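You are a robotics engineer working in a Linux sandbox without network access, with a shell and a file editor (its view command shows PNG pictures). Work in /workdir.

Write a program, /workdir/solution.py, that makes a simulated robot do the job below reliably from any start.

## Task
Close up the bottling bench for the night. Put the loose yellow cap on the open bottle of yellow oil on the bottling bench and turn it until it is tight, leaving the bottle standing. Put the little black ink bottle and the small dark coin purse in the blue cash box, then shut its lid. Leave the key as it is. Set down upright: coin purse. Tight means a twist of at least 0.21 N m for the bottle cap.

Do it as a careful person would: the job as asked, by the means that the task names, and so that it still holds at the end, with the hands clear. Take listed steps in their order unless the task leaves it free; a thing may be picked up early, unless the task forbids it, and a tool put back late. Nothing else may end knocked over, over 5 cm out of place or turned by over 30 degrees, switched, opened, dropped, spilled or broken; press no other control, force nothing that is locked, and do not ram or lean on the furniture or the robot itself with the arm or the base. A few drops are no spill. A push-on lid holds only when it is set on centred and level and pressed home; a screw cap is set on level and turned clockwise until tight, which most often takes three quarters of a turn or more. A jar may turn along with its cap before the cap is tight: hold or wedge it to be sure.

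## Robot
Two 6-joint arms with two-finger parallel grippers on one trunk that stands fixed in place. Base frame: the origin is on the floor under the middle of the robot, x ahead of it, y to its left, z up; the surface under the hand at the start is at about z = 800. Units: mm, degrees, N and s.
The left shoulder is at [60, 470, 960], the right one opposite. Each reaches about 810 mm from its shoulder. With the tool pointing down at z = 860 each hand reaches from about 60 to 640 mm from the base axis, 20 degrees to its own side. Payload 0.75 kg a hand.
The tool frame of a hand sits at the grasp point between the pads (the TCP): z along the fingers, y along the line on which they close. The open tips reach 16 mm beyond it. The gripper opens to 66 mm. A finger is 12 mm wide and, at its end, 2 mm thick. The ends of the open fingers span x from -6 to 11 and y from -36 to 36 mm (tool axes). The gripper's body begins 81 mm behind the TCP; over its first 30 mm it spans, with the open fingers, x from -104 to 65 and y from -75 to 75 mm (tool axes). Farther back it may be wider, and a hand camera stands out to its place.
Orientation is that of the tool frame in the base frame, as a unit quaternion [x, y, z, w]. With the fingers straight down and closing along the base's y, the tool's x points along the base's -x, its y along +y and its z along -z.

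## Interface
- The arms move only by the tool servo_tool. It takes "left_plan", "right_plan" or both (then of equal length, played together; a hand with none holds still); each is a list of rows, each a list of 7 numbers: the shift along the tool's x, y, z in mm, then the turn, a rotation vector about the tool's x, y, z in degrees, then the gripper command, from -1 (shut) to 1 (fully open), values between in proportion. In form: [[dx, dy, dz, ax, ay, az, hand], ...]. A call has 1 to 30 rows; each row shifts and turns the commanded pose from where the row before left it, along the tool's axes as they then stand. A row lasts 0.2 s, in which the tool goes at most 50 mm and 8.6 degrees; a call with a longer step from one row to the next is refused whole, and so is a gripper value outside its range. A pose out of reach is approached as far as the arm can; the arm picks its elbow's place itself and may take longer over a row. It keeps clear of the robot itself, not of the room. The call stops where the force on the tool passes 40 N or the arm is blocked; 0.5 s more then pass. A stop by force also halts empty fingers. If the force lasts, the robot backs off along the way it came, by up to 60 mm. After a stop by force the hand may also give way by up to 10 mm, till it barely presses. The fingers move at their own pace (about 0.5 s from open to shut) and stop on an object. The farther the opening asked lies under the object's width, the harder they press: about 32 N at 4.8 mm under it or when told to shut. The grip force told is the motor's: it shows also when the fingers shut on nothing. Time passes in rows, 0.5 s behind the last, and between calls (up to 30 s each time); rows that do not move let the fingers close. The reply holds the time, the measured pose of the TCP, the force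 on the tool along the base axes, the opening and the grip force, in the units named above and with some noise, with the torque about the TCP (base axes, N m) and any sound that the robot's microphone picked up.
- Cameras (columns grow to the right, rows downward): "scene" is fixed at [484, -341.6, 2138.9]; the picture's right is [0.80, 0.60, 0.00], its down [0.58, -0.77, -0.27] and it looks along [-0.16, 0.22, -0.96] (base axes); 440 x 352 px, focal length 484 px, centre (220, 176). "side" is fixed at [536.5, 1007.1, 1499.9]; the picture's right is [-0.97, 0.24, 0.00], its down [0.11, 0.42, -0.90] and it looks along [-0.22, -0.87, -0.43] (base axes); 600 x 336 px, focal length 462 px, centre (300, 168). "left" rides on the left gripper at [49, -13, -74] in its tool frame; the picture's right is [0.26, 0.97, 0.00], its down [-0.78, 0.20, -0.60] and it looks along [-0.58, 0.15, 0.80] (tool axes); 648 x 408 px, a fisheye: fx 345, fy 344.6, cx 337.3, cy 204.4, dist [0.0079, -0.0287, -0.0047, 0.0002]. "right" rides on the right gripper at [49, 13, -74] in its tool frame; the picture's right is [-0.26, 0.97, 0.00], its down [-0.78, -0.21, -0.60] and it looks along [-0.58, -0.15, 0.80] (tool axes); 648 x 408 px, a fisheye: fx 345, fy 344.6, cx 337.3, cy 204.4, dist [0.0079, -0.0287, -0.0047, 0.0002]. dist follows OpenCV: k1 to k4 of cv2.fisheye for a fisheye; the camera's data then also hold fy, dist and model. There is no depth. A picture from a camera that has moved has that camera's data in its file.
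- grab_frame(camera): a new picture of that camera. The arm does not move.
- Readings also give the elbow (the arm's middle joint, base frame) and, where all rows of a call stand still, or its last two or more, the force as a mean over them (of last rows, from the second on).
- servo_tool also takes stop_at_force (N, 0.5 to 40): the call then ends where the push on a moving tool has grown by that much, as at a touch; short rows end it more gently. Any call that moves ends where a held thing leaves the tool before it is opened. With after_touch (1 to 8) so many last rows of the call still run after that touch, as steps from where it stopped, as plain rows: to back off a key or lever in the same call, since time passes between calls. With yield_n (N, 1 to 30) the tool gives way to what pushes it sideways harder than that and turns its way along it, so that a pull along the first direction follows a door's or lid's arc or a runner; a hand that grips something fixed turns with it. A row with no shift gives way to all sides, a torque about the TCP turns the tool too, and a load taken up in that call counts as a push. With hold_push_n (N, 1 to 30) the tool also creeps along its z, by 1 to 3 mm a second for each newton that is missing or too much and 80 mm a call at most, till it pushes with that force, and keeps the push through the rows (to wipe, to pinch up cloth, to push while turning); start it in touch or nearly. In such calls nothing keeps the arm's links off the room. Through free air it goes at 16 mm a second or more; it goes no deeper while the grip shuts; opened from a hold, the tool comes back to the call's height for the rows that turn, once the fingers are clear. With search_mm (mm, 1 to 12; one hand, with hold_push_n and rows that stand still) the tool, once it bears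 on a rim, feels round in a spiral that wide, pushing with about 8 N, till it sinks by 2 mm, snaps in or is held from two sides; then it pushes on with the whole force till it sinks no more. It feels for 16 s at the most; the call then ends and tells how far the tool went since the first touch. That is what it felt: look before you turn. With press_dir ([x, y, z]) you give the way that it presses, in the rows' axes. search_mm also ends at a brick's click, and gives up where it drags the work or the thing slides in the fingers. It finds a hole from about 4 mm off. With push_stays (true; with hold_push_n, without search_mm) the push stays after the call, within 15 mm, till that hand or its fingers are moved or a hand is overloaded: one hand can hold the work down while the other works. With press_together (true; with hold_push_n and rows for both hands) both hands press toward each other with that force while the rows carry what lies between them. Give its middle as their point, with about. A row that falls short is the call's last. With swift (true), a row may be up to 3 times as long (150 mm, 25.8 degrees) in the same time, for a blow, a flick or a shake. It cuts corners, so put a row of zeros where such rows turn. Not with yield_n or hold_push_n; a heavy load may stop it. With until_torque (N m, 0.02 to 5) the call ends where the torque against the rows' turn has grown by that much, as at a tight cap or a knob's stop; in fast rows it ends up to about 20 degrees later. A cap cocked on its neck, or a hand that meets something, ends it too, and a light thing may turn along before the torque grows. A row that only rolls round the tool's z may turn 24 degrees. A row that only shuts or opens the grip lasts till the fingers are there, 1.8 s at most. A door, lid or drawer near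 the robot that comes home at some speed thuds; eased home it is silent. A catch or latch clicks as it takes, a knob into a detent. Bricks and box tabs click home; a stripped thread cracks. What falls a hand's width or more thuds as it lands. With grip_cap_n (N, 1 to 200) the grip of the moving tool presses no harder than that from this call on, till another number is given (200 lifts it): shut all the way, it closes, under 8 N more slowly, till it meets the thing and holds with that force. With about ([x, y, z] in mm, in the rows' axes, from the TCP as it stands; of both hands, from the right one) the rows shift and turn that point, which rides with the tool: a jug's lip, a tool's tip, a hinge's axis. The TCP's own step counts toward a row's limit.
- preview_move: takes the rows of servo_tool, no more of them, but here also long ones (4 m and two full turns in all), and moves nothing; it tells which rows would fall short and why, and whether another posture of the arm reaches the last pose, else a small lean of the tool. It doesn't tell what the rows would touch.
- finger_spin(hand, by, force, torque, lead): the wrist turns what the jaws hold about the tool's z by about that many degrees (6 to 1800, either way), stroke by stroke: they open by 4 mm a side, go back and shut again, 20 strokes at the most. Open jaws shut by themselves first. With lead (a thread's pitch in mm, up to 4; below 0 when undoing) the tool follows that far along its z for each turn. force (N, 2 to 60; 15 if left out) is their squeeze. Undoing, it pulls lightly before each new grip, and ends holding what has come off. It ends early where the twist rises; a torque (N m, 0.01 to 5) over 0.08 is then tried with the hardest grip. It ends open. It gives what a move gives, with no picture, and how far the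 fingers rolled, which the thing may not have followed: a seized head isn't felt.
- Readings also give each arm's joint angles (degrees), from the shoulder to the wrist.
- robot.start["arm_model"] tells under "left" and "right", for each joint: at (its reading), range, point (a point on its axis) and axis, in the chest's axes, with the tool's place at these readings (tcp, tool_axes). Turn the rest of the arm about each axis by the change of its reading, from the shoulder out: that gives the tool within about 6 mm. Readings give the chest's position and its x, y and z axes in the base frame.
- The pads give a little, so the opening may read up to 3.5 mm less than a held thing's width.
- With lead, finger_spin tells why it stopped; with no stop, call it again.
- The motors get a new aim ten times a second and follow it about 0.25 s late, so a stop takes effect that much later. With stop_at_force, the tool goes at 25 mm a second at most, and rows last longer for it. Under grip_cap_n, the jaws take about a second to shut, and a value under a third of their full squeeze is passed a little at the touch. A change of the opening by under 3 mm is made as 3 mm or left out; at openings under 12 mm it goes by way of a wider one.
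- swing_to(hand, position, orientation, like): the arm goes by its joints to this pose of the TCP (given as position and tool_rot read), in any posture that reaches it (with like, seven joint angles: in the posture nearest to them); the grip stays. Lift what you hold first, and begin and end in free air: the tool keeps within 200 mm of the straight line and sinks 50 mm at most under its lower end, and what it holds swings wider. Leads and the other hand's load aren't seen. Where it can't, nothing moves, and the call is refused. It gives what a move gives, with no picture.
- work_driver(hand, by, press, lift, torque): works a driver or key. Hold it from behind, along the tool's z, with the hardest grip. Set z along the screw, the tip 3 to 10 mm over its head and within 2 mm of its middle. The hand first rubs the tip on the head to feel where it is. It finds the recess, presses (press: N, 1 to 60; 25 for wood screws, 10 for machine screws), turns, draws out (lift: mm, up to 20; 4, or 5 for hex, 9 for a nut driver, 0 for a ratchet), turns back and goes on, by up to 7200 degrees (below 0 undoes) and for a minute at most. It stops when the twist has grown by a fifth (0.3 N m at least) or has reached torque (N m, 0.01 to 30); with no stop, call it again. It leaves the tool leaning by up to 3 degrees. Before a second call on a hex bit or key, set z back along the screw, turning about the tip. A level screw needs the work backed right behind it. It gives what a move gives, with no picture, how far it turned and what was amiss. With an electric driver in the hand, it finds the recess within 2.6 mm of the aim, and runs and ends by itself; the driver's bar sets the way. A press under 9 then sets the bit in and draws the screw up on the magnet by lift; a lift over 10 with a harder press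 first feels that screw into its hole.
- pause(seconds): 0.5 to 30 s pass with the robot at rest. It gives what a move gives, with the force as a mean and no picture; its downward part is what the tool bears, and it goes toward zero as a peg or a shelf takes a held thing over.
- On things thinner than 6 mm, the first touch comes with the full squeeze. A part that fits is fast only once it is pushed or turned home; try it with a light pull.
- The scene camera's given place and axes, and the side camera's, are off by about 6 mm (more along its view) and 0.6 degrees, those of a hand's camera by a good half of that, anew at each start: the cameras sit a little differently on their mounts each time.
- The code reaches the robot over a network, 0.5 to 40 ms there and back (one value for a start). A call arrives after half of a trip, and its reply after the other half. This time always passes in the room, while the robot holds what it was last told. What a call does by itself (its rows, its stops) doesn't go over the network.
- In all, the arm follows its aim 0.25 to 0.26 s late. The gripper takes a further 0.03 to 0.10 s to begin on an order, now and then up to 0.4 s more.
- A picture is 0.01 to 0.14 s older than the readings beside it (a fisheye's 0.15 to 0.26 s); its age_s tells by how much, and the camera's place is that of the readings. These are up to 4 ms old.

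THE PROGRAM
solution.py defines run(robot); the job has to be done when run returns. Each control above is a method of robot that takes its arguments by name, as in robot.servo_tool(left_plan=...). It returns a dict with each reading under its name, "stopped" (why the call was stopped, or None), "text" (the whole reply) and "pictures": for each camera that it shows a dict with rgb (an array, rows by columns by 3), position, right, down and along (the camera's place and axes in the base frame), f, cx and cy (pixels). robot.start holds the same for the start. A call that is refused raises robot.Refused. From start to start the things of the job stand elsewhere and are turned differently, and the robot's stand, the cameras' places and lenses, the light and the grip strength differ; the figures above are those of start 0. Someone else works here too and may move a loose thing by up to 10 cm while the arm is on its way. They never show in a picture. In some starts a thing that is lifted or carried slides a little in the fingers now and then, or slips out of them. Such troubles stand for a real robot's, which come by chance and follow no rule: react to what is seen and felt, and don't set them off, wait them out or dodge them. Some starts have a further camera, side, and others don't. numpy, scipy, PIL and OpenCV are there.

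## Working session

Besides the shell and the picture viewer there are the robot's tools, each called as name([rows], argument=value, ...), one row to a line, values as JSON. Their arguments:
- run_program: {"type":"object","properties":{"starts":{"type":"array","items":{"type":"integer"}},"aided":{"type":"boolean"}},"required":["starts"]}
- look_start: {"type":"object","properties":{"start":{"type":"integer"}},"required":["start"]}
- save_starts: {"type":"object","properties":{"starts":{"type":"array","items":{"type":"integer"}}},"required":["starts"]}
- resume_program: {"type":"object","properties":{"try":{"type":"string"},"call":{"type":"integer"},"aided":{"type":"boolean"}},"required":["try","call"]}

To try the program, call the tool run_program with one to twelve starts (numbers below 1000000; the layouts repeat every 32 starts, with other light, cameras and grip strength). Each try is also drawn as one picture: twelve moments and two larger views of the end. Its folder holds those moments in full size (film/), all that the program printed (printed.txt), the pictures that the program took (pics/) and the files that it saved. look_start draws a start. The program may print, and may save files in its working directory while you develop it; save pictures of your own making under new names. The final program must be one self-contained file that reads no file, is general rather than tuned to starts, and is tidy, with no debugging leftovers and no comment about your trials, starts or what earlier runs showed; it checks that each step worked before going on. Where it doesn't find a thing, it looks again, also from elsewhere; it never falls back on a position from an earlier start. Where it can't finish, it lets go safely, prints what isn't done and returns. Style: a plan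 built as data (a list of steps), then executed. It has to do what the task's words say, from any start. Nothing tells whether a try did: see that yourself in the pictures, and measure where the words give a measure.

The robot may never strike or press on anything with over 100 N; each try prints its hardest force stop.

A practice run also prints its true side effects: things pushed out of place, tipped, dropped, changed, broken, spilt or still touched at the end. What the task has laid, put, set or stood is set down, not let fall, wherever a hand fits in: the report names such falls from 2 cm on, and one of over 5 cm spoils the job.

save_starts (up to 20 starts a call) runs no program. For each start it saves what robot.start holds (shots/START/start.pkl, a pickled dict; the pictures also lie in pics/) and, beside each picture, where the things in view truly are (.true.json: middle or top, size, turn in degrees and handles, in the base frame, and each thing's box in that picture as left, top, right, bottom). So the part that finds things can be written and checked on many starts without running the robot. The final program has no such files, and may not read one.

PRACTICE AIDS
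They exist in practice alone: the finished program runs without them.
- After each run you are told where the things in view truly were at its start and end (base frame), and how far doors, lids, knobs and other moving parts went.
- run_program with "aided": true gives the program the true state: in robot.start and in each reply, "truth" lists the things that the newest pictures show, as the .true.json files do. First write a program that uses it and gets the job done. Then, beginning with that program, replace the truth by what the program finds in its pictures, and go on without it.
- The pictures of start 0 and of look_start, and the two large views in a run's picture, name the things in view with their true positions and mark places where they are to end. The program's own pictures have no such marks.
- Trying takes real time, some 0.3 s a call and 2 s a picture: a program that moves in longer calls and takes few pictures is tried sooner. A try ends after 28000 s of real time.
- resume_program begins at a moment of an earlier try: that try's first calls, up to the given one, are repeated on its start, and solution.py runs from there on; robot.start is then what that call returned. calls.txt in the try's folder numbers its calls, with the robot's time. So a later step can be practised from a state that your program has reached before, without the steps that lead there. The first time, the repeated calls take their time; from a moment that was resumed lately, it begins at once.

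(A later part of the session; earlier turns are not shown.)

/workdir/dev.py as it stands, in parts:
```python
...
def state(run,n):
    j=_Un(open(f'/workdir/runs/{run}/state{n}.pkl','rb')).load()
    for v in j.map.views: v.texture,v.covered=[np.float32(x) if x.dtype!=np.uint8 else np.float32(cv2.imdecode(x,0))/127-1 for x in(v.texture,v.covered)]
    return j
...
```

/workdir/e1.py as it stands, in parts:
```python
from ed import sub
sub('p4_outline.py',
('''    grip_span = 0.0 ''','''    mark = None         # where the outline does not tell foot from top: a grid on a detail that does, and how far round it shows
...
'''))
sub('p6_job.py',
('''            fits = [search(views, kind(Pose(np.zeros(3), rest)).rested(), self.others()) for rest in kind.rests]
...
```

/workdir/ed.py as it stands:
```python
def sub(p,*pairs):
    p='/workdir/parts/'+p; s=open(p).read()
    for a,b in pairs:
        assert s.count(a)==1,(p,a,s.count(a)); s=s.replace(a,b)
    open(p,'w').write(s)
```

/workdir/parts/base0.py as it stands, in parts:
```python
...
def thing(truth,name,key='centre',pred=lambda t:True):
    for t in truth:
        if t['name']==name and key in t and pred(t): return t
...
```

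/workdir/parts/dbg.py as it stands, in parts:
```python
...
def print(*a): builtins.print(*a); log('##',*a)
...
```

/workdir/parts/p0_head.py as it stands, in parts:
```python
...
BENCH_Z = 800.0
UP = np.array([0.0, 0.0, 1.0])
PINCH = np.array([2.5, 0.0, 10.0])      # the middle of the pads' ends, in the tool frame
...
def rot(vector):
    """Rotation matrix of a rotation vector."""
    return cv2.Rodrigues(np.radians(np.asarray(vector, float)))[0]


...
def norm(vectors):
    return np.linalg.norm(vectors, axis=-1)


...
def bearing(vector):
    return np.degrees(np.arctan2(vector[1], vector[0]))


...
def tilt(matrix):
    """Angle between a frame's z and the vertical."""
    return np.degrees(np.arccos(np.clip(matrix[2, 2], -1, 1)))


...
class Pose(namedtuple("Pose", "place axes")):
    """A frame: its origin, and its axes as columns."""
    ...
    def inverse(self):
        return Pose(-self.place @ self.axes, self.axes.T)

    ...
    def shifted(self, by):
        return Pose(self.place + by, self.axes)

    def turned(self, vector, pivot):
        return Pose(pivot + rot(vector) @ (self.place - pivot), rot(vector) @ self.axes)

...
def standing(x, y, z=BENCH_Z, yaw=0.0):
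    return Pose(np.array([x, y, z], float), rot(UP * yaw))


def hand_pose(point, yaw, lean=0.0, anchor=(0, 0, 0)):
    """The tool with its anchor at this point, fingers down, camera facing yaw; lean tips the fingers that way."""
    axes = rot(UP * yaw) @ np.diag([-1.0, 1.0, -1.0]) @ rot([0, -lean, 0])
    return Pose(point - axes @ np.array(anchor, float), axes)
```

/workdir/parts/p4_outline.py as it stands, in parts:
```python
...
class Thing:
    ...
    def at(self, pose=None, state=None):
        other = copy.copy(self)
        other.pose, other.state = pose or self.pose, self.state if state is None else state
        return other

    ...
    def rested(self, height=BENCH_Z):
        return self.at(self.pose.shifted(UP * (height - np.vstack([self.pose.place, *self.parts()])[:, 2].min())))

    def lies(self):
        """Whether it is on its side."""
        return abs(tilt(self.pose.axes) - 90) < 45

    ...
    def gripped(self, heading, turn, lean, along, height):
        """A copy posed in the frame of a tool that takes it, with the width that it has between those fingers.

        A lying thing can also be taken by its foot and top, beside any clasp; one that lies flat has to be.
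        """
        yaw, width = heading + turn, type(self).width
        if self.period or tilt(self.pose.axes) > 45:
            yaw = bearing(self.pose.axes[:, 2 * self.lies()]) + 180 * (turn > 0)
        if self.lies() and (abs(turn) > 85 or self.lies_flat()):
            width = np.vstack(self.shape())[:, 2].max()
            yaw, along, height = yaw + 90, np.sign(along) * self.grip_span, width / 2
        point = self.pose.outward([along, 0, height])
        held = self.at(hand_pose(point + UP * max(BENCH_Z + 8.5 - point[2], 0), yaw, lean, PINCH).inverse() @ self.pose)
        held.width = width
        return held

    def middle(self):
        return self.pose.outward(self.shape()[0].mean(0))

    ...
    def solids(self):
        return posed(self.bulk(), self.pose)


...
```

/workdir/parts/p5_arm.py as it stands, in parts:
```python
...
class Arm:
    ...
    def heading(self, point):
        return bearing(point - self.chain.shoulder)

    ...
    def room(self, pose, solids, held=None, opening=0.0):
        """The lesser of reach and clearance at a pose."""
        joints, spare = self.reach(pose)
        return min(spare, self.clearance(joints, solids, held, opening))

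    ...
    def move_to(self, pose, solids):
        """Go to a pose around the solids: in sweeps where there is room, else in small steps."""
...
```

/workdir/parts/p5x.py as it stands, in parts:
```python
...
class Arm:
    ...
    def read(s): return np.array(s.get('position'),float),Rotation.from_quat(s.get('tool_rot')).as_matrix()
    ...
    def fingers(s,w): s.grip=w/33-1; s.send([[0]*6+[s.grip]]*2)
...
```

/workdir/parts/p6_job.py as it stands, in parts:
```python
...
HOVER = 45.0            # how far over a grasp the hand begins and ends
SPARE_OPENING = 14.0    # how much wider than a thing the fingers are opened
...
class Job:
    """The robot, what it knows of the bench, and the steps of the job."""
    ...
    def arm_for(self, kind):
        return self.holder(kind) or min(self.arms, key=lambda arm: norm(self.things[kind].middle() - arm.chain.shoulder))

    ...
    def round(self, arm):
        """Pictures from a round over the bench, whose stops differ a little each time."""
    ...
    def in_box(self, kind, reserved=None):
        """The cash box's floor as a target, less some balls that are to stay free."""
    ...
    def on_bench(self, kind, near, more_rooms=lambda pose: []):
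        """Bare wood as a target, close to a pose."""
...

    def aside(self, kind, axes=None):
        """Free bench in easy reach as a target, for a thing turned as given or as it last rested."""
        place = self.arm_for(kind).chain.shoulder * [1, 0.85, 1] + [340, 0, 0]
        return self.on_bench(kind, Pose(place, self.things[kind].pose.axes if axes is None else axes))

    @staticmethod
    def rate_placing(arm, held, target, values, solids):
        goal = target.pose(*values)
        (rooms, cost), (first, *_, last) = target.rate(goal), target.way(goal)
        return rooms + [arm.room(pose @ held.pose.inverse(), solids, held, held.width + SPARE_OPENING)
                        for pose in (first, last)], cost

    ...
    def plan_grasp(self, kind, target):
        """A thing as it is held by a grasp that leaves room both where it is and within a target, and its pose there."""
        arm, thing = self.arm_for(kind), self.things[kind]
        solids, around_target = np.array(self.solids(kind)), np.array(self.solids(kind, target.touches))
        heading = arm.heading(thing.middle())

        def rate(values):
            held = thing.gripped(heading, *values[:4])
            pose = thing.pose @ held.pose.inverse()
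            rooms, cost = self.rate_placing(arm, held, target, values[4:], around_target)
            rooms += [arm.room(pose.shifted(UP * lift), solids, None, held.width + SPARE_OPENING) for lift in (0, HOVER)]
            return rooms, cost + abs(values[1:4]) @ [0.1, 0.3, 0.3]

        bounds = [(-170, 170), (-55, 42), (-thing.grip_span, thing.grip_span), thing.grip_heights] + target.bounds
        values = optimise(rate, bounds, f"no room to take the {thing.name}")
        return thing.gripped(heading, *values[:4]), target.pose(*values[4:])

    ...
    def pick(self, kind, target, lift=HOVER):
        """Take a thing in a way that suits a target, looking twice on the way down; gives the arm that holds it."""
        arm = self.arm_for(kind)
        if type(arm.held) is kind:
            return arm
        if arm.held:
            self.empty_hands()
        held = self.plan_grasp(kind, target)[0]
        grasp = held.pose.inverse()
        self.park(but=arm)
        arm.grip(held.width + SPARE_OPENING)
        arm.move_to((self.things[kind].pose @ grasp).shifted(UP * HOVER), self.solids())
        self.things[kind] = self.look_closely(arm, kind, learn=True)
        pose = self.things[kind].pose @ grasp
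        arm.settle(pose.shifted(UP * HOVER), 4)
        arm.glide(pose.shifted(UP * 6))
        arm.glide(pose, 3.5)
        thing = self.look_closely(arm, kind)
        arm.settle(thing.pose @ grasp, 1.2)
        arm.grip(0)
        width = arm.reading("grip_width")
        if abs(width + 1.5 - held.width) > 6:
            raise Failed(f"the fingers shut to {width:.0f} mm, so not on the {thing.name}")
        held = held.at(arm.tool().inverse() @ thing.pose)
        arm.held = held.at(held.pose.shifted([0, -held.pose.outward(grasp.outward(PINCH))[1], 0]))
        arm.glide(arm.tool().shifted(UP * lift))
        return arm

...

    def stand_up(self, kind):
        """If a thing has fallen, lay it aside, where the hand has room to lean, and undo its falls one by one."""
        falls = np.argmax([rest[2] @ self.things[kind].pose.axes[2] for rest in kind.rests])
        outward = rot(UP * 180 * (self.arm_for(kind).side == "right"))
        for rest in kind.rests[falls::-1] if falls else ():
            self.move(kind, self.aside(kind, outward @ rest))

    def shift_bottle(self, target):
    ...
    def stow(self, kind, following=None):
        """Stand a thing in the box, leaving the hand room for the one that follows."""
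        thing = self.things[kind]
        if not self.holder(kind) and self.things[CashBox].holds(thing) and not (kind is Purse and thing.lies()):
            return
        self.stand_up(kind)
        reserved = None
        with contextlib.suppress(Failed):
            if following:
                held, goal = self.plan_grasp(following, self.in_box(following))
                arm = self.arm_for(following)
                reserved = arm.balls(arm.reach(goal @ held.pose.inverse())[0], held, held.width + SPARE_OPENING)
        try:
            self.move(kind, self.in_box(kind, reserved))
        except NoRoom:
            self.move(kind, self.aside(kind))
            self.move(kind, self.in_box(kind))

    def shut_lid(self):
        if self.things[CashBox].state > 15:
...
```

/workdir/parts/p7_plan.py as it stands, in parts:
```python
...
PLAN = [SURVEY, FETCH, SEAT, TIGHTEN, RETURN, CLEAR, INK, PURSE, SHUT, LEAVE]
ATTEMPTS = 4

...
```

```bash
cd /workdir && cp -r parts old/parts_043 && cat t42.py ed.py && grep -n "purse\[" runs/043_start13/log.txt | sed -n '12,19p' | cut -c1-200; grep -nE "^##|STEP|opt " runs/043_start8/log.txt | cut -c1-160 | head -40; grep -nE "^##|STEP|opt " runs/043_start10/log.txt | cut -c1-160 | head -50
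```

```text
import dev,re
from dev import *
_o=optimise
def optimise(rate,b,f):
    t=time.process_time()
    try: r=_o(rate,b,f)
    except NoRoom: print('  noroom'); raise
    print('  ',r,np.round(rate(r)[0]),round(time.process_time()-t)); return r
dev.optimise=optimise
r='041_start2'; L=open(f'runs/{r}/log.txt').read(); n=int(re.search(r'ROUND coin purse.*\n  saved (\d+)',L)[1])
j=state(r,n); t=j.things[Purse]; print(t.pose); a=j.arms[1]; T=j.aside(Purse,Purse.rests[2]); S=np.array(j.solids(Purse))
for turn in (-100,100):
  for lean in (-45,45):
    h=t.gripped(0,turn,lean,-1,30); print(turn,lean,a.room(t.pose@h.pose.inverse(),S,None,70),[np.round(j.rate_placing(a,h,T,[400,400,y],S)[0]) for y in (0,90)])
D=data(r); n=int(re.search(r'ROUND bottle cap 1.*\n  saved (\d+)',L)[1]); t=state(r,n).things[Cap]; ims=[]
for k in (36,37):
    v=D['view'](k); t,s=refine([v],t,[],8); print(t.pose.place,bearing(t.pose.axes[:,2]),s); ims.append(crop(v,t.parts(),300,2))
cv2.imwrite('v/a.png',np.hstack(ims))
def sub(p,*pairs):
    p='/workdir/parts/'+p; s=open(p).read()
    for a,b in pairs:
        assert s.count(a)==1,(p,a,s.count(a)); s=s.replace(a,b)
    open(p,'w').write(s)
602:462 l move_to/sweep [417.8 309.3 865.7] lag [-4  0  2] J6 -108 F [-14   6   0] Tz 0.01 w 65.7 coin purse[474 226 813 48 90]
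660:518 l pick/settle [480.3 245.3 821.1] lag [ 2 -1  4] J6 78 F [2 0 5] Tz -0.02 w 65.7 coin purse[473 226 813 48 90]
661:519 l pick/settle [477.7 243.9 818.7] lag [ 0  0 -4] J6 78 F [12 -5  1] Tz 0.0 w 65.7 coin purse[472 224 813 46 90]
668:526 l pick/grip [479.6 244.1 824.4] lag [-4  1 -9] J6 78 F [-1  2  0] Tz 0.03 w 50.5 coin purse[471 225 813 47 90]
669:527 l pick/glide [477.5 245.1 826.2] lag [ -7   2 -17] J6 78 F [-1  0 -7] Tz -0.07 w 50.5 coin purse[468 226 815 47 91]
670:528 l pick/glide [480.  243.7 837.3] lag [ -6   2 -17] J6 78 F [ 2 -1 -8] Tz 0.02 w 50.5 coin purse[471 225 826 47 90]
671:529 l pick/glide [479.1 244.1 843.5] lag [ -6   2 -18] J6 78 F [ -3   2 -10] Tz -0.02 w 50.5 coin purse[470 225 832 47 90]
672:530 l pick/glide [479.3 244.1 850.4] lag [ -6   2 -17] J6 78 F [-1  0 -8] Tz 0.01 w 50.5 coin purse[471 225 836 48 91]
34:  opt take the bottle cap [   2.43  -25.81    0.      8.5   403.58 -411.34   -2.39] [21. 24. 24. 22. 22.]
76:  opt take the coin purse [-156.94   -0.26   -0.19   17.13  400.57  399.92   -1.72] [98. 74. 76. 20. 38.]
123:  opt take the ink bottle [151.39 -11.59   0.    10.67 400.6  399.58  -0.7 ] [84. 82. 56. 16. 26.]
208:STEP fetch_bottle 
210:STEP seat_cap 
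211:  opt take the bottle cap [ -10.36   -5.89    0.      8.5   403.31 -408.21  -94.47] [22. 23. 23. 22. 22.]
244:  opt put the bottle cap down [ 399.83 -408.61  -97.25] [21. 23. 23.]
281:  opt take the bottle cap None
282:## Trying to set the cap on: no room to take the bottle cap.
318:STEP fetch_bottle 
320:STEP seat_cap 
321:  opt take the bottle cap [-125.1    -7.07    0.      8.5   399.68 -400.65  -99.7 ] [28. 22. 22. 23. 23.]
353:  opt put the bottle cap down [ 404.2  -400.12  -99.8 ] [27. 24. 24.]
391:  opt take the bottle cap None
392:## Trying to set the cap on: no room to take the bottle cap.
428:STEP fetch_bottle 
430:STEP seat_cap 
431:  opt take the bottle cap [  -7.03   -6.49    0.      8.5   400.4  -400.01  -97.32] [41. 22. 22. 24. 24.]
462:  opt put the bottle cap down [ 403.13 -402.82  -94.87] [45. 23. 23.]
499:  opt take the bottle cap None
500:## Trying to set the cap on: no room to take the bottle cap.
536:STEP fetch_bottle 
538:STEP seat_cap 
539:  opt take the bottle cap [-105.1    -6.91    0.      8.5   399.75 -399.86  -98.93] [41. 22. 22. 22. 22.]
573:  opt put the bottle cap down [ 399.8  -401.3  -100.25] [42. 23. 23.]
610:  opt take the bottle cap None
611:## Trying to set the cap on: no room to take the bottle cap.
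612:## set the cap on False
648:STEP open_lid 
649:  opt take the lid [  1.91   0.46 -98.56  89.19  88.65  29.21  28.99] [16. 27. 46. 16. 27. 47. 16. 27. 47. 16. 27. 47. 73. 30. 30.]
685:## clear the way into the box True
687:STEP stow ink bottle coin purse 
688:  opt take the ink bottle [-19.27 -19.95   0.    20.96 399.58 399.89   0.86] [84. 78. 57. 19. 22.]
722:  opt put the ink bottle down [398.29 399.9    0.83] [84. 77. 56.]
761:  opt take the ink bottle [-44.68 -36.8    0.    24.97 400.72 398.77   7.63] [82. 50. 16. 18. 63.]
792:  opt put the ink bottle down [399.9  398.91   5.98] [82. 48. 15.]
831:  opt take the coin purse None
832:  opt take the ink bottle [-102.82   -0.15    0.     10.01  -24.5     4.01  130.91] [33. 26. 39. 62.]
880:  opt put the ink bottle down [-30.79  22.45  53.69] [37. 25.]
920:## stow the ink True
34:  opt take the bottle cap [ 125.74  -26.9     0.      8.5   400.14 -399.15    0.7 ] [63. 42. 34. 22. 22.]
72:  opt take the coin purse [ 36.53  -0.1    0.03  17.09 401.25 400.95   2.01] [22. 74. 76. 82. 79.]
115:  opt take the ink bottle [-105.68    0.14    0.     10.02  399.63  399.49    1.5 ] [21. 43. 30. 39. 37.]
205:STEP fetch_bottle 
207:STEP seat_cap 
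208:  opt take the bottle cap None
209:## Trying to set the cap on: no room to take the bottle cap.
242:STEP fetch_bottle 
244:STEP seat_cap 
245:  opt take the bottle cap None
246:## Trying to set the cap on: no room to take the bottle cap.
279:STEP fetch_bottle 
281:STEP seat_cap 
282:  opt take the bottle cap None
283:## Trying to set the cap on: no room to take the bottle cap.
316:STEP fetch_bottle 
318:STEP seat_cap 
319:  opt take the bottle cap None
320:## Trying to set the cap on: no room to take the bottle cap.
321:## set the cap on False
354:STEP open_lid 
355:## clear the way into the box True
357:STEP stow ink bottle coin purse 
358:  opt take the ink bottle [-25.13  -0.75   0.    10.   401.04 400.35  -1.26] [22. 41. 22. 31. 53.]
391:  opt put the ink bottle down [400.13 400.58  -5.38] [23. 41. 23.]
430:  opt take the ink bottle [-49.39 -36.56   0.    24.88 399.95 400.44 -87.32] [21. 33. 16. 18. 52.]
463:  opt put the ink bottle down [400.18 401.51 -87.22] [23. 33. 17.]
499:  opt take the coin purse None
500:  opt take the ink bottle [ 80.16  -1.72   0.    10.05 -45.66 -17.28 119.59] [24. 25. 20. 35.]
566:  opt put the ink bottle down [-48.96 -17.05 122.79] [24. 23.]
606:## stow the ink True
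608:STEP stow coin purse 
609:  opt take the coin purse [ -4.25  -0.36   0.01  17.18 400.06 399.9   -0.32] [87. 79. 79. 79. 79.]
646:  opt put the coin purse down [399.96 399.88  -0.49] [87. 79. 78.]
682:  opt take the coin purse [ 49.99 -25.13  -0.06  17.04 399.87 399.55  23.47] [32. 67. 22. 45. 82.]
702:## Trying to stow the purse: the fingers shut to 49 mm, so not on the coin purse.
744:STEP stow coin purse 
745:  opt take the coin purse [ 67.4    0.33  -0.23  17.09 399.45 399.71   0.77] [35. 82. 78. 78. 80.]
781:  opt put the coin purse down [399.5  400.36  -0.47] [35. 80. 84.]
826:  opt take the coin purse [ 55.32 -25.04  -0.03  17.27 400.83 398.78  23.84] [29. 67. 22. 45. 85.]
843:## Trying to stow the purse: the fingers shut to 49 mm, so not on the coin purse.
883:STEP stow coin purse 
884:  opt take the coin purse [-145.66    0.22    0.11   17.03  398.94  399.37    0.53] [36. 80. 78. 78. 78.]
889:## Trying to stow the purse: the coin purse is not seen where it should be.
928:STEP stow coin purse 
929:  opt take the coin purse [ 40.57   0.39  -0.01  17.06 399.74 399.63  -1.84] [28. 82. 78. 70. 67.]
946:## Trying to stow the purse: the fingers shut to 49 mm, so not on the coin purse.
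947:## stow the purse False
988:STEP empty_hands 
989:## draw the hands back True
```

```bash
cd /workdir && grep -E "opt .* None" runs/03[0-9]*/log.txt runs/040*/log.txt | sort | uniq -c | head; grep -hE "opt take the ink" runs/03[5-9]*/log.txt runs/040*/log.txt | sed 's/.*\] \[/[/' | tr '\n' ' '
```

```text
      6 runs/040_start147/log.txt:  opt take the ink bottle None
[50. 21. 22. 37. 33.] [43. 20. 21. 23. 25.] [21. 20. 22. 23. 22.] [41. 21. 23. 36. 34.] [24. 19. 18. 37. 35.] [30. 20. 13. 24. 22.] [21. 21. 19. 27. 26.] [81. 82. 61. 20. 31.] [23. 24. 22. 31. 60.] [21. 21. 16. 19. 24.] [53. 22. 22. 39. 37.] [54. 22. 30. 43. 41.] [23. 21. 22. 29. 28.] [62. 22. 23. 44. 42.] [36. 20. 21. 37. 35.] [49. 25. 24. 25. 40.] [18. 17. 18. 40. 35.] [17. 16. 18. 49. 57.] [42. 21. 22. 24. 22.] [22. 22. 22. 24. 34.]   opt take the ink bottle None   opt take the ink bottle None   opt take the ink bottle None   opt take the ink bottle None   opt take the ink bottle None   opt take the ink bottle None [22. 23. 22. 30. 31.] 
```

```bash
cd /workdir && cat > e2.py <<'EOF'
from ed import sub
sub('p4_outline.py',
('''    def lies(self):
''','''    def falls(self):
        """How many falls it is away from standing."""
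        return int(np.argmax([rest[2] @ self.pose.axes[2] for rest in self.rests]))

    def lies(self):
'''),
('''        """A copy posed in the frame of a tool that takes it, with the width that it has between those fingers.

        A lying thing can also be taken by its foot and top, beside any clasp; one that lies flat has to be.
        """
        yaw, width = heading + turn, type(self).width
        if self.period or tilt(self.pose.axes) > 45:
            yaw = bearing(self.pose.axes[:, 2 * self.lies()]) + 180 * (turn > 0)
''','''        """The pose of a tool that takes it, and a copy posed in that tool's frame, with its width between the fingers.

        A lying thing can also be taken by its foot and top, beside any clasp; one that lies flat has to be.
        A round thing on its top gets its frame from the grasp, so that it is later tipped about the fingers' line.
        """
        yaw, width, pose = heading + turn, type(self).width, self.pose
        if self.period or self.lies():
            yaw = bearing(pose.axes[:, 2 * self.lies()]) + 180 * (turn > 0)
        elif self.falls():
            pose = pose.turned(UP * (yaw - bearing(pose.axes[:, 0])), pose.place)
'''),
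('''        point = self.pose.outward([along, 0, height])
        held = self.at(hand_pose(point + UP * max(BENCH_Z + 8.5 - point[2], 0), yaw, lean, PINCH).inverse() @ self.pose)
        held.width = width
        return held
''','''        point = pose.outward([along, 0, height])
        tool = hand_pose(point + UP * max(BENCH_Z + 8.5 - point[2], 0), yaw, lean, PINCH)
        held = self.at(tool.inverse() @ pose)
        held.width = width
        return tool, held
'''))
sub('p6_job.py',
('''    def aside(self, kind, axes=None):
        """Free bench in easy reach as a target, for a thing turned as given or as it last rested."""
        place = self.arm_for(kind).chain.shoulder * [1, 0.85, 1] + [340, 0, 0]
        return self.on_bench(kind, Pose(place, self.things[kind].pose.axes if axes is None else axes))
''','''    def aside(self, kind, falls=None):
        """Free bench in easy reach as a target, for a thing so many falls from standing, or as it last rested."""
        shoulder = self.arm_for(kind).chain.shoulder
        axes = rot(UP * 180 * (shoulder[1] < 0)) @ kind.rests[self.things[kind].falls() if falls is None else falls]
        return self.on_bench(kind, Pose(shoulder * [1, 0.85, 1] + [340, 0, 0], axes))
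'''),
('''        """A thing as it is held by a grasp that leaves room both where it is and within a target, and its pose there."""''',
'''        """A grasp with room both where a thing is and within a target: the tool, the thing as held, and its pose there.

        Upright, narrow, central and deep grasps are preferred.
        """'''),
('''        heading = arm.heading(thing.middle())

        def rate(values):
            held = thing.gripped(heading, *values[:4])
            pose = thing.pose @ held.pose.inverse()
            rooms, cost = self.rate_placing(arm, held, target, values[4:], around_target)
            rooms += [arm.room(pose.shifted(UP * lift), solids, None, held.width + SPARE_OPENING) for lift in (0, HOVER)]
            return rooms, cost + abs(values[1:4]) @ [0.1, 0.3, 0.3]
''','''        middle = thing.middle()

        def rate(values):
            tool, held = thing.gripped(arm.heading(middle), *values[:4])
            rooms, cost = self.rate_placing(arm, held, target, values[4:], around_target)
            rooms += [arm.room(tool.shifted(UP * lift), solids, None, held.width + SPARE_OPENING) for lift in (0, HOVER)]
            offset = tool.outward(PINCH) - middle
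            return rooms, cost + 0.1 * (abs(values[1]) + held.width) + 0.3 * (norm(offset[:2]) + offset[2])
'''),
('''        return thing.gripped(heading, *values[:4]), target.pose(*values[4:])''',
 '''        return *thing.gripped(arm.heading(middle), *values[:4]), target.pose(*values[4:])'''),
('''        held = self.plan_grasp(kind, target)[0]
        grasp = held.pose.inverse()
''','''        pose, held, _ = self.plan_grasp(kind, target)
        self.things[kind], grasp = self.things[kind].at(pose @ held.pose), held.pose.inverse()
'''),
('''        arm.move_to((self.things[kind].pose @ grasp).shifted(UP * HOVER), self.solids())
''','''        arm.move_to(pose.shifted(UP * HOVER), self.solids())
'''),
('''        if abs(width + 1.5 - held.width) > 6:''','''        if not 0.72 < width / held.width < 1.15:'''),
('''    def stand_up(self, kind):
        """If a thing has fallen, lay it aside, where the hand has room to lean, and undo its falls one by one."""
        falls = np.argmax([rest[2] @ self.things[kind].pose.axes[2] for rest in kind.rests])
        outward = rot(UP * 180 * (self.arm_for(kind).side == "right"))
        for rest in kind.rests[falls::-1] if falls else ():
            self.move(kind, self.aside(kind, outward @ rest))
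''','''    def bring(self, kind, target):
        """Move a thing to a target; by way of free bench, where it is taken anew, if no grasp has room at both ends."""
        try:
            self.move(kind, target)
        except NoRoom:
            self.move(kind, self.aside(kind))
            self.move(kind, target)

    def stand_up(self, kind):
        """If a thing has fallen, undo its falls one by one, on free bench, where the hand has room to lean."""
        for falls in reversed(range(self.things[kind].falls())):
            self.bring(kind, self.aside(kind, falls))
'''),
('''                held, goal = self.plan_grasp(following''','''                _, held, goal = self.plan_grasp(following'''),
('''        try:
            self.move(kind, self.in_box(kind, reserved))
        except NoRoom:
            self.move(kind, self.aside(kind))
            self.move(kind, self.in_box(kind))
''','''        self.bring(kind, self.in_box(kind, reserved))
'''),
("not (kind is Purse and thing.lies())","not (kind is Purse and thing.falls())"))
sub('p7_plan.py',("ATTEMPTS = 4","ATTEMPTS = 5"))
EOF
python3 e2.py && cat > t46.py <<'EOF'
import dev,sys
from dev import *
_o=optimise
def optimise(rate,b,f,*a):
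    t=time.process_time()
    try: r=_o(rate,b,f,*a)
    except NoRoom: print('  noroom',f,round(time.process_time()-t)); raise
    print('  ',np.round(r),np.round(rate(r)[0]),round(time.process_time()-t)); return r
dev.optimise=optimise
def move(j,kind,target):
    tool,held,goal=j.plan_grasp(kind,target); j.things[kind]=j.things[kind].at(goal); print('   ->',np.round(goal.place),j.things[kind].falls(),'w',held.width)
Job.move=move
r,n,K=sys.argv[1],int(sys.argv[2]),globals()[sys.argv[3]]
j=state(r,n); print(r,n,K.name,np.round(j.things[K].middle()),j.things[K].falls(),'bottle',np.round(j.things[Bottle].pose.place))
j.stand_up(K)
EOF
nproc; for a in "043_start8 178 Cap" "043_start10 175 Cap" "043_start13 173 Cap" "043_start10 524 Purse" "043_start13 505 Purse" "043_start13 749 Purse" "043_start8 586 Ink" "043_start10 331 Ink"; do python3 t46.py $a > "/tmp/o_${a// /_}" 2>&1 & done; wait; cat /tmp/o_043*
```

```text
2
043_start10 175 bottle cap [ 445. -262.  807.] 2 bottle [ 488. -332.  800.]
  noroom no room to take the bottle cap 17
   [ 157.  -28.    0.    8.  401. -411.   55.] [71. 35. 35. 12. 18.] 6
   -> [ 401. -411.  814.] 2 w 31.0
  noroom no room to take the bottle cap 13
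Traceback (most recent call last):
  File "/workdir/parts/p6_job.py", line 306, in bring
    self.move(kind, target)
    ~~~~~~~~~^^^^^^^^^^^^^^
  File "/workdir/t46.py", line 11, in move
    tool,held,goal=j.plan_grasp(kind,target); j.things[kind]=j.things[kind].at(goal); print('   ->',np.round(goal.place),j.things[kind].falls(),'w',held.width)
                   ~~~~~~~~~~~~^^^^^^^^^^^^^
  File "/workdir/parts/p6_job.py", line 240, in plan_grasp
    values = optimise(rate, bounds, f"no room to take the {thing.name}")
  File "/workdir/t46.py", line 6, in optimise
    try: r=_o(rate,b,f,*a)
           ~~^^^^^^^^^^^^^
  File "/workdir/parts/p6_job.py", line 38, in optimise
    raise NoRoom(failure)
dev.NoRoom: no room to take the bottle cap

During handling of the above exception, another exception occurred:

Traceback (most recent call last):
  File "/workdir/t46.py", line 15, in <module>
    j.stand_up(K)
    ~~~~~~~~~~^^^
  File "/workdir/parts/p6_job.py", line 314, in stand_up
    self.bring(kind, self.aside(kind, falls))
    ~~~~~~~~~~^^^^^^^^^^^^^^^^^^^^^^^^^^^^^^^
  File "/workdir/parts/p6_job.py", line 309, in bring
    self.move(kind, target)
    ~~~~~~~~~^^^^^^^^^^^^^^
  File "/workdir/t46.py", line 11, in move
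    tool,held,goal=j.plan_grasp(kind,target); j.things[kind]=j.things[kind].at(goal); print('   ->',np.round(goal.place),j.things[kind].falls(),'w',held.width)
                   ~~~~~~~~~~~~^^^^^^^^^^^^^
  File "/workdir/parts/p6_job.py", line 240, in plan_grasp
    values = optimise(rate, bounds, f"no room to take the {thing.name}")
  File "/workdir/t46.py", line 6, in optimise
    try: r=_o(rate,b,f,*a)
           ~~^^^^^^^^^^^^^
  File "/workdir/parts/p6_job.py", line 38, in optimise
    raise NoRoom(failure)
dev.NoRoom: no room to take the bottle cap
043_start10 331 ink bottle [450. 298. 813.] 1 bottle [ 488. -332.  800.]
  noroom no room to take the ink bottle 20
   [-36.  -0.   0.  13. 400. 399.   1.] [21. 41. 23. 29. 51.] 4
   -> [400. 399. 813.] 1 w 26.5
   [-57. -37.   0.  25. 400. 401. -88.] [23. 33. 16. 18. 51.] 6
   -> [400. 401. 800.] 0 w 26.5
043_start10 524 coin purse [364. 344. 812.] 2 bottle [ 488. -332.  800.]
   [145. -25.  -3.  21. 400. 400.  24.] [87. 66. 21. 46. 73.] 5
   -> [400. 400. 834.] 1 w 56.5
   [-26. -37.  18.  28. 400. 401.   6.] [23. 43. 20. 21. 66.] 7
   -> [400. 401. 800.] 0 w 26.0
043_start13 173 bottle cap [ 390. -289.  807.] 2 bottle [ 394. -180.  800.]
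  noroom no room to take the bottle cap 13
   [ -80.   -1.    0.    8.  400. -400.    2.] [84. 64. 64. 22. 22.] 4
   -> [ 400. -400.  814.] 2 w 31.0
  noroom no room to take the bottle cap 13
Traceback (most recent call last):
  File "/workdir/parts/p6_job.py", line 306, in bring
    self.move(kind, target)
    ~~~~~~~~~^^^^^^^^^^^^^^
  File "/workdir/t46.py", line 11, in move
    tool,held,goal=j.plan_grasp(kind,target); j.things[kind]=j.things[kind].at(goal); print('   ->',np.round(goal.place),j.things[kind].falls(),'w',held.width)
                   ~~~~~~~~~~~~^^^^^^^^^^^^^
  File "/workdir/parts/p6_job.py", line 240, in plan_grasp
    values = optimise(rate, bounds, f"no room to take the {thing.name}")
  File "/workdir/t46.py", line 6, in optimise
    try: r=_o(rate,b,f,*a)
           ~~^^^^^^^^^^^^^
  File "/workdir/parts/p6_job.py", line 38, in optimise
    raise NoRoom(failure)
dev.NoRoom: no room to take the bottle cap

During handling of the above exception, another exception occurred:

Traceback (most recent call last):
  File "/workdir/t46.py", line 15, in <module>
    j.stand_up(K)
    ~~~~~~~~~~^^^
  File "/workdir/parts/p6_job.py", line 314, in stand_up
    self.bring(kind, self.aside(kind, falls))
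    ~~~~~~~~~~^^^^^^^^^^^^^^^^^^^^^^^^^^^^^^^
  File "/workdir/parts/p6_job.py", line 309, in bring
    self.move(kind, target)
    ~~~~~~~~~^^^^^^^^^^^^^^
  File "/workdir/t46.py", line 11, in move
    tool,held,goal=j.plan_grasp(kind,target); j.things[kind]=j.things[kind].at(goal); print('   ->',np.round(goal.place),j.things[kind].falls(),'w',held.width)
                   ~~~~~~~~~~~~^^^^^^^^^^^^^
  File "/workdir/parts/p6_job.py", line 240, in plan_grasp
    values = optimise(rate, bounds, f"no room to take the {thing.name}")
  File "/workdir/t46.py", line 6, in optimise
    try: r=_o(rate,b,f,*a)
           ~~^^^^^^^^^^^^^
  File "/workdir/parts/p6_job.py", line 38, in optimise
    raise NoRoom(failure)
dev.NoRoom: no room to take the bottle cap
043_start13 505 coin purse [471. 232. 812.] 2 bottle [ 392. -180.  800.]
  noroom no room to take the coin purse 16
   [-33.   0.   8.  26. 400. 399.   0.] [35. 80. 78. 34. 43.] 4
   -> [400. 399. 812.] 2 w 56.5
   [ 19. -25.  -4.  22. 400. 399.  28.] [35. 64. 22. 45. 85.] 5
   -> [400. 399. 834.] 1 w 56.5
   [-64. -37.  18.  29. 400. 400.   8.] [35. 48. 20. 21. 66.] 6
   -> [400. 400. 800.] 0 w 26.0
043_start13 749 coin purse [401. 410. 834.] 1 bottle [ 391. -181.  800.]
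   [-50. -37.  18.  29. 400. 399.   9.] [44. 49. 20. 21. 66.] 7
   -> [400. 399. 800.] 0 w 26.0
043_start8 178 bottle cap [ 444. -377.  807.] 2 bottle [ 338. -320.  800.]
  noroom no room to take the bottle cap 17
   [ -62.   -2.    0.    8.  401. -408. -104.] [22. 22. 22. 24. 24.] 4
   -> [ 401. -408.  814.] 2 w 31.0
  noroom no room to take the bottle cap 13
Traceback (most recent call last):
  File "/workdir/parts/p6_job.py", line 306, in bring
    self.move(kind, target)
    ~~~~~~~~~^^^^^^^^^^^^^^
  File "/workdir/t46.py", line 11, in move
    tool,held,goal=j.plan_grasp(kind,target); j.things[kind]=j.things[kind].at(goal); print('   ->',np.round(goal.place),j.things[kind].falls(),'w',held.width)
                   ~~~~~~~~~~~~^^^^^^^^^^^^^
  File "/workdir/parts/p6_job.py", line 240, in plan_grasp
    values = optimise(rate, bounds, f"no room to take the {thing.name}")
  File "/workdir/t46.py", line 6, in optimise
    try: r=_o(rate,b,f,*a)
           ~~^^^^^^^^^^^^^
  File "/workdir/parts/p6_job.py", line 38, in optimise
    raise NoRoom(failure)
dev.NoRoom: no room to take the bottle cap

During handling of the above exception, another exception occurred:

Traceback (most recent call last):
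  File "/workdir/t46.py", line 15, in <module>
    j.stand_up(K)
    ~~~~~~~~~~^^^
  File "/workdir/parts/p6_job.py", line 314, in stand_up
    self.bring(kind, self.aside(kind, falls))
    ~~~~~~~~~~^^^^^^^^^^^^^^^^^^^^^^^^^^^^^^^
  File "/workdir/parts/p6_job.py", line 309, in bring
    self.move(kind, target)
    ~~~~~~~~~^^^^^^^^^^^^^^
  File "/workdir/t46.py", line 11, in move
    tool,held,goal=j.plan_grasp(kind,target); j.things[kind]=j.things[kind].at(goal); print('   ->',np.round(goal.place),j.things[kind].falls(),'w',held.width)
                   ~~~~~~~~~~~~^^^^^^^^^^^^^
  File "/workdir/parts/p6_job.py", line 240, in plan_grasp
    values = optimise(rate, bounds, f"no room to take the {thing.name}")
  File "/workdir/t46.py", line 6, in optimise
    try: r=_o(rate,b,f,*a)
           ~~^^^^^^^^^^^^^
  File "/workdir/parts/p6_job.py", line 38, in optimise
    raise NoRoom(failure)
dev.NoRoom: no room to take the bottle cap
043_start8 586 ink bottle [529. 264. 813.] 1 bottle [ 339. -319.  800.]
   [-14. -30.   0.  25. 400. 400.  14.] [84. 49.  4. 12. 15.] 20
   -> [400. 400. 800.] 0 w 26.5
```

```bash
cd /workdir && python3 - <<'EOF'
from ed import sub
sub('p4_outline.py',("pose.turned(UP * (yaw - bearing(pose.axes[:, 0])), pose.place)","pose.turned(UP * (yaw - bearing(-pose.axes[:, 0])), pose.place)"))
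EOF
rm /tmp/o_043*; for a in "043_start8 178 Cap" "043_start10 175 Cap" "043_start13 173 Cap"; do python3 t46.py $a > "/tmp/o_${a// /_}" 2>&1 & done; wait; cat /tmp/o_043* | grep -vE '^    [a-z~]|File|^$'
```

```text
043_start10 175 bottle cap [ 445. -262.  807.] 2 bottle [ 488. -332.  800.]
   [ 156.  -37.    0.    8.  400. -400.   29.] [63. 21.  8. 12. 19.] 14
   -> [ 400. -400.  816.] 1 w 31.0
   [ -39.  -40.    0.    8.  400. -400.  -45.] [63. 24.  6. 11. 43.] 9
   -> [ 400. -400.  800.] 0 w 31.0
043_start13 173 bottle cap [ 390. -289.  807.] 2 bottle [ 394. -180.  800.]
   [ -86.  -37.    0.    8.  400. -400.  -16.] [84. 23.  7. 12. 57.] 9
   -> [ 400. -400.  816.] 1 w 31.0
   [ -69.  -41.    0.    8.  400. -400.  -16.] [84. 26.  7. 11. 56.] 10
   -> [ 400. -400.  800.] 0 w 31.0
043_start8 178 bottle cap [ 444. -377.  807.] 2 bottle [ 338. -320.  800.]
   [ -60.  -37.    0.    8.  402. -408.  -47.] [22. 22.  8. 12. 46.] 12
   -> [ 402. -408.  816.] 1 w 31.0
   [ -78.  -41.    0.    8.  402. -407.  -16.] [22. 25.  7. 11. 40.] 9
   -> [ 402. -407.  800.] 0 w 31.0
```

```bash
cd /workdir && cat mk.sh && ./mk.sh && python3 -c "import ast;ast.parse(open('solution.py').read())" && wc -l solution.py
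```

```text
#!/bin/sh
cd /workdir; cat parts/p[0-9]_*.py "$@" parts/dbg.py > solution.py; python3 -c "import ast;ast.parse(open('solution.py').read())"
1880 solution.py
```

run_program(starts=[158,160,166,176,149])

```text
start 158: the program ran to its end; ended at 774 s after 525 calls; force stops 0; side effects: none; picture: runs/044_start158/film.png
truly, at the start (base frame, mm): oil bottle middle [411.0, -251.0, 912.0], turned 9.0 degrees; coin purse middle [299.0, 93.0, 832.0], turned 175.0 degrees; cash box top [369.0, -91.0, 804.0], turned -12.0 degrees; ink bottle middle [450.0, 180.0, 824.0], turned -90.0 degrees; cash box lid middle [386.0, -6.0, 945.0], turned to 76.0 degrees (shut 0.0, open 105.0); cash box key middle [355.0, -179.0, 830.0], turned to 90.0 degrees (shut 0.0, open 90.0); bottle cap middle [590.0, 370.0, 1020.0], turned 30.0 degrees; cash box middle [369.0, -91.0, 829.0], turned -12.0 degrees; bottle cap middle [370.0, -350.0, 807.0], turned -90.0 degrees; empty bottle middle [590.0, 370.0, 912.0], turned 30.0 degrees; plus key middle [542.0, -56.0, 817.0], slid to -0.0 (shut 0.0, open 2.0); measuring jug middle [600.0, 580.0, 872.0], turned -70.0 degrees; index card middle [570.0, -180.0, 800.0], turned -81.0 degrees; equals key middle [542.0, -32.0, 817.0], slid to -0.0 (shut 0.0, open 2.0); minus key middle [565.0, -56.0, 817.0], slid to -0.0 (shut 0.0, open 2.0); 0 key middle [542.0, -8.0, 817.0], slid to -0.0 (shut 0.0, open 2.0)
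truly, at the end (base frame, mm): oil bottle middle [409.0, -254.0, 912.0], turned -14.0 degrees; coin purse middle [310.0, -71.0, 836.0], turned -27.0 degrees; cash box top [369.0, -91.0, 804.0], turned -12.0 degrees; ink bottle middle [382.0, -83.0, 828.0], turned -100.0 degrees; cash box lid middle [369.0, -92.0, 877.0], turned to -0.0 degrees (shut 0.0, open 105.0); bottle cap middle [409.0, -254.0, 1020.0], turned 123.0 degrees; bottle cap middle [590.0, 370.0, 1020.0], turned 30.0 degrees; empty bottle middle [590.0, 370.0, 912.0], turned 30.0 degrees
truly, parts that move: cash box lid turns from 0 (shut) to 105 (open) degrees: 76 at the start, -0 to 105 on the way, -0 at the end; cash box key turns from 0 (shut) to 90 (open) degrees: 90 at the start, 90 to 90 on the way, 90 at the end; plus key slides from 0 (shut) to 2 (open) mm: -0 at the start, -0 to -0 on the way, -0 at the end; equals key slides from 0 (shut) to 2 (open) mm: -0 at the start, -0 to -0 on the way, -0 at the end; minus key slides from 0 (shut) to 2 (open) mm: -0 at the start, -0 to -0 on the way, -0 at the end; 0 key slides from 0 (shut) to 2 (open) mm: -0 at the start, -0 to -0 on the way, -0 at the end; ink pad lid turns from 0 (shut) to 150 (open) degrees: -0 at the start, -0 to -0 on the way, -0 at the end; 3 key slides from 0 (shut) to 2 (open) mm: -0 at the start, -0 to -0 on the way, -0 at the end
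The bench is closed up.

start 160: the program ran to its end; ended at 646 s after 447 calls; force stops 0; side effects: none; picture: runs/044_start160/film.png
truly, at the start (base frame, mm): oil bottle middle [343.0, -203.0, 912.0], turned -93.0 degrees; coin purse middle [278.0, 117.0, 832.0], turned -82.0 degrees; cash box top [410.0, 20.0, 804.0], turned -90.0 degrees; ink bottle middle [450.0, 230.0, 824.0], turned -90.0 degrees; cash box lid middle [497.0, 20.0, 945.0], turned to 76.0 degrees (shut 0.0, open 105.0); cash box key middle [321.0, 16.0, 830.0], turned to 90.0 degrees (shut 0.0, open 90.0); cash box middle [411.0, 20.0, 829.0], turned -90.0 degrees; lid middle [450.0, 230.0, 845.0], turned -90.0 degrees; bottle cap middle [370.0, -300.0, 807.0], turned -90.0 degrees; clear key middle [542.0, 66.0, 817.0], slid to -0.0 (shut 0.0, open 2.0); 0 key middle [542.0, 42.0, 817.0], slid to -0.0 (shut 0.0, open 2.0); kitchen scale tare button middle [551.0, 162.0, 819.0], slid to -0.0 (shut 0.0, open 2.0); equals key middle [542.0, 18.0, 817.0], slid to -0.0 (shut 0.0, open 2.0); plus key middle [542.0, -6.0, 817.0], slid to -0.0 (shut 0.0, open 2.0); 1 key middle [565.0, 66.0, 817.0], slid to -0.0 (shut 0.0, open 2.0); 2 key middle [565.0, 42.0, 817.0], slid to -0.0 (shut 0.0, open 2.0)
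truly, at the end (base frame, mm): oil bottle middle [336.0, -210.0, 912.0], turned -144.0 degrees; coin purse middle [389.0, 82.0, 836.0], turned -37.0 degrees; cash box top [411.0, 20.0, 804.0], turned -90.0 degrees; ink bottle middle [383.0, 0.0, 828.0], turned 4.0 degrees; cash box lid middle [409.0, 20.0, 877.0], turned to -0.0 degrees (shut 0.0, open 105.0); bottle cap middle [336.0, -210.0, 1020.0], turned -8.0 degrees; bottle cap middle [590.0, 420.0, 1020.0], turned 30.0 degrees; empty bottle middle [590.0, 420.0, 912.0], turned 30.0 degrees
truly, parts that move: cash box lid turns from 0 (shut) to 105 (open) degrees: 76 at the start, -0 to 76 on the way, -0 at the end; cash box key turns from 0 (shut) to 90 (open) degrees: 90 at the start, 90 to 90 on the way, 90 at the end; clear key slides from 0 (shut) to 2 (open) mm: -0 at the start, -0 to -0 on the way, -0 at the end; 0 key slides from 0 (shut) to 2 (open) mm: -0 at the start, -0 to -0 on the way, -0 at the end; kitchen scale tare button slides from 0 (shut) to 2 (open) mm: -0 at the start, -0 to -0 on the way, -0 at the end; equals key slides from 0 (shut) to 2 (open) mm: -0 at the start, -0 to -0 on the way, -0 at the end; plus key slides from 0 (shut) to 2 (open) mm: -0 at the start, -0 to -0 on the way, -0 at the end; 1 key slides from 0 (shut) to 2 (open) mm: -0 at the start, -0 to -0 on the way, -0 at the end
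The bench is closed up.

start 166: the program ran to its end; ended at 604 s after 394 calls; force stops 0; side effects: none; picture: runs/044_start166/film.png
truly, at the start (base frame, mm): oil bottle middle [389.0, -364.0, 912.0], turned 81.0 degrees; coin purse middle [373.0, 120.0, 832.0], turned 7.0 degrees; cash box top [444.0, -43.0, 804.0], turned -91.0 degrees; ink bottle middle [550.0, 180.0, 824.0], turned -90.0 degrees; cash box lid middle [531.0, -44.0, 945.0], turned to 76.0 degrees (shut 0.0, open 105.0); cash box key middle [355.0, -46.0, 830.0], turned to 90.0 degrees (shut 0.0, open 90.0); cash box middle [445.0, -43.0, 829.0], turned -91.0 degrees; bottle cap middle [470.0, -350.0, 807.0], turned -90.0 degrees; lid middle [550.0, 180.0, 845.0], turned -90.0 degrees
truly, at the end (base frame, mm): oil bottle middle [390.0, -365.0, 912.0], turned 64.0 degrees; coin purse middle [420.0, 19.0, 836.0], turned 158.0 degrees; cash box top [444.0, -43.0, 804.0], turned -91.0 degrees; ink bottle middle [432.0, -40.0, 828.0], turned -15.0 degrees; cash box lid middle [443.0, -43.0, 877.0], turned to -0.0 degrees (shut 0.0, open 105.0); bottle cap middle [390.0, -365.0, 1020.0], turned 128.0 degrees
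truly, parts that move: cash box lid turns from 0 (shut) to 105 (open) degrees: 76 at the start, -0 to 76 on the way, -0 at the end; cash box key turns from 0 (shut) to 90 (open) degrees: 90 at the start, 90 to 90 on the way, 90 at the end; plus key slides from 0 (shut) to 2 (open) mm: -0 at the start, -0 to -0 on the way, -0 at the end; ink pad lid turns from 0 (shut) to 150 (open) degrees: -0 at the start, -0 to -0 on the way, -0 at the end; minus key slides from 0 (shut) to 2 (open) mm: -0 at the start, -0 to -0 on the way, -0 at the end; equals key slides from 0 (shut) to 2 (open) mm: -0 at the start, -0 to -0 on the way, -0 at the end; kitchen scale tare button slides from 0 (shut) to 2 (open) mm: -0 at the start, -0 to -0 on the way, -0 at the end; times key slides from 0 (shut) to 2 (open) mm: -0 at the start, -0 to -0 on the way, -0 at the end
The bench is closed up.

start 176: the program ran to its end; ended at 661 s after 450 calls; force stops 0; side effects: none; picture: runs/044_start176/film.png
truly, at the start (base frame, mm): oil bottle middle [401.0, -274.0, 912.0], turned 48.0 degrees; coin purse middle [323.0, 93.0, 832.0], turned -83.0 degrees; cash box top [460.0, -30.0, 804.0], turned -90.0 degrees; ink bottle middle [500.0, 180.0, 824.0], turned -90.0 degrees; cash box lid middle [547.0, -30.0, 945.0], turned to 76.0 degrees (shut 0.0, open 105.0); cash box key middle [371.0, -34.0, 830.0], turned to 90.0 degrees (shut 0.0, open 90.0); cash box middle [460.0, -30.0, 829.0], turned -90.0 degrees; lid middle [500.0, 180.0, 845.0], turned -90.0 degrees; bottle cap middle [420.0, -350.0, 807.0], turned -90.0 degrees; clear key middle [592.0, 16.0, 817.0], slid to -0.0 (shut 0.0, open 2.0); 0 key middle [591.0, -8.0, 817.0], slid to -0.0 (shut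 0.0, open 2.0); kitchen scale tare button middle [601.0, 112.0, 819.0], slid to -0.0 (shut 0.0, open 2.0)
truly, at the end (base frame, mm): oil bottle middle [399.0, -273.0, 912.0], turned 4.0 degrees; coin purse middle [469.0, 10.0, 836.0], turned -3.0 degrees; ink bottle middle [457.0, -65.0, 828.0], turned 28.0 degrees; cash box lid middle [459.0, -30.0, 877.0], turned to -0.0 degrees (shut 0.0, open 105.0); bottle cap middle [399.0, -273.0, 1020.0], turned 116.0 degrees; bottle cap middle [640.0, 370.0, 1020.0], turned 30.0 degrees
truly, parts that move: cash box lid turns from 0 (shut) to 105 (open) degrees: 76 at the start, -0 to 76 on the way, -0 at the end; cash box key turns from 0 (shut) to 90 (open) degrees: 90 at the start, 90 to 90 on the way, 90 at the end; clear key slides from 0 (shut) to 2 (open) mm: -0 at the start, -0 to -0 on the way, -0 at the end; 0 key slides from 0 (shut) to 2 (open) mm: -0 at the start, -0 to -0 on the way, -0 at the end; kitchen scale tare button slides from 0 (shut) to 2 (open) mm: -0 at the start, -0 to -0 on the way, -0 at the end; ink pad lid turns from 0 (shut) to 150 (open) degrees: -0 at the start, -0 to -0 on the way, -0 at the end; plus key slides from 0 (shut) to 2 (open) mm: -0 at the start, -0 to -0 on the way, -0 at the end; minus key slides from 0 (shut) to 2 (open) mm: -0 at the start, -0 to -0 on the way, -0 at the end
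The bench is closed up.

start 149: the program ran to its end; ended at 675 s after 455 calls; force stops 0; side effects: none; picture: runs/044_start149/film.png
truly, at the start (base frame, mm): oil bottle middle [501.0, -360.0, 912.0], turned 106.0 degrees; coin purse middle [412.0, 262.0, 832.0], turned -41.0 degrees; cash box top [381.0, -35.0, 804.0], turned 81.0 degrees; ink bottle middle [500.0, 230.0, 824.0], turned -90.0 degrees; cash box lid middle [296.0, -21.0, 945.0], turned to 76.0 degrees (shut 0.0, open 105.0); cash box middle [380.0, -35.0, 829.0], turned 81.0 degrees; cash box key middle [469.0, -45.0, 830.0], turned to 90.0 degrees (shut 0.0, open 90.0); bottle cap middle [420.0, -300.0, 807.0], turned -90.0 degrees; lid middle [500.0, 230.0, 845.0], turned -90.0 degrees; clear key middle [592.0, 66.0, 817.0], slid to -0.0 (shut 0.0, open 2.0); 0 key middle [592.0, 42.0, 817.0], slid to -0.0 (shut 0.0, open 2.0); equals key middle [592.0, 18.0, 817.0], slid to -0.0 (shut 0.0, open 2.0)
truly, at the end (base frame, mm): oil bottle middle [500.0, -361.0, 912.0], turned 97.0 degrees; coin purse middle [364.0, 1.0, 836.0], turned -32.0 degrees; cash box top [380.0, -35.0, 804.0], turned 81.0 degrees; ink bottle middle [431.0, 5.0, 828.0], turned 119.0 degrees; cash box lid middle [382.0, -35.0, 877.0], turned to -0.0 degrees (shut 0.0, open 105.0); bottle cap middle [500.0, -361.0, 1020.0], turned 152.0 degrees; bottle cap middle [640.0, 420.0, 1020.0], turned 30.0 degrees
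truly, parts that move: cash box lid turns from 0 (shut) to 105 (open) degrees: 76 at the start, -0 to 105 on the way, -0 at the end; cash box key turns from 0 (shut) to 90 (open) degrees: 90 at the start, 90 to 90 on the way, 90 at the end; clear key slides from 0 (shut) to 2 (open) mm: -0 at the start, -0 to -0 on the way, -0 at the end; 0 key slides from 0 (shut) to 2 (open) mm: -0 at the start, -0 to -0 on the way, -0 at the end; equals key slides from 0 (shut) to 2 (open) mm: -0 at the start, -0 to -0 on the way, -0 at the end; ink pad lid turns from 0 (shut) to 150 (open) degrees: -0 at the start, -0 to -0 on the way, -0 at the end; kitchen scale tare button slides from 0 (shut) to 2 (open) mm: -0 at the start, -0 to -0 on the way, -0 at the end; 1 key slides from 0 (shut) to 2 (open) mm: -0 at the start, -0 to -0 on the way, -0 at the end
The bench is closed up.
```

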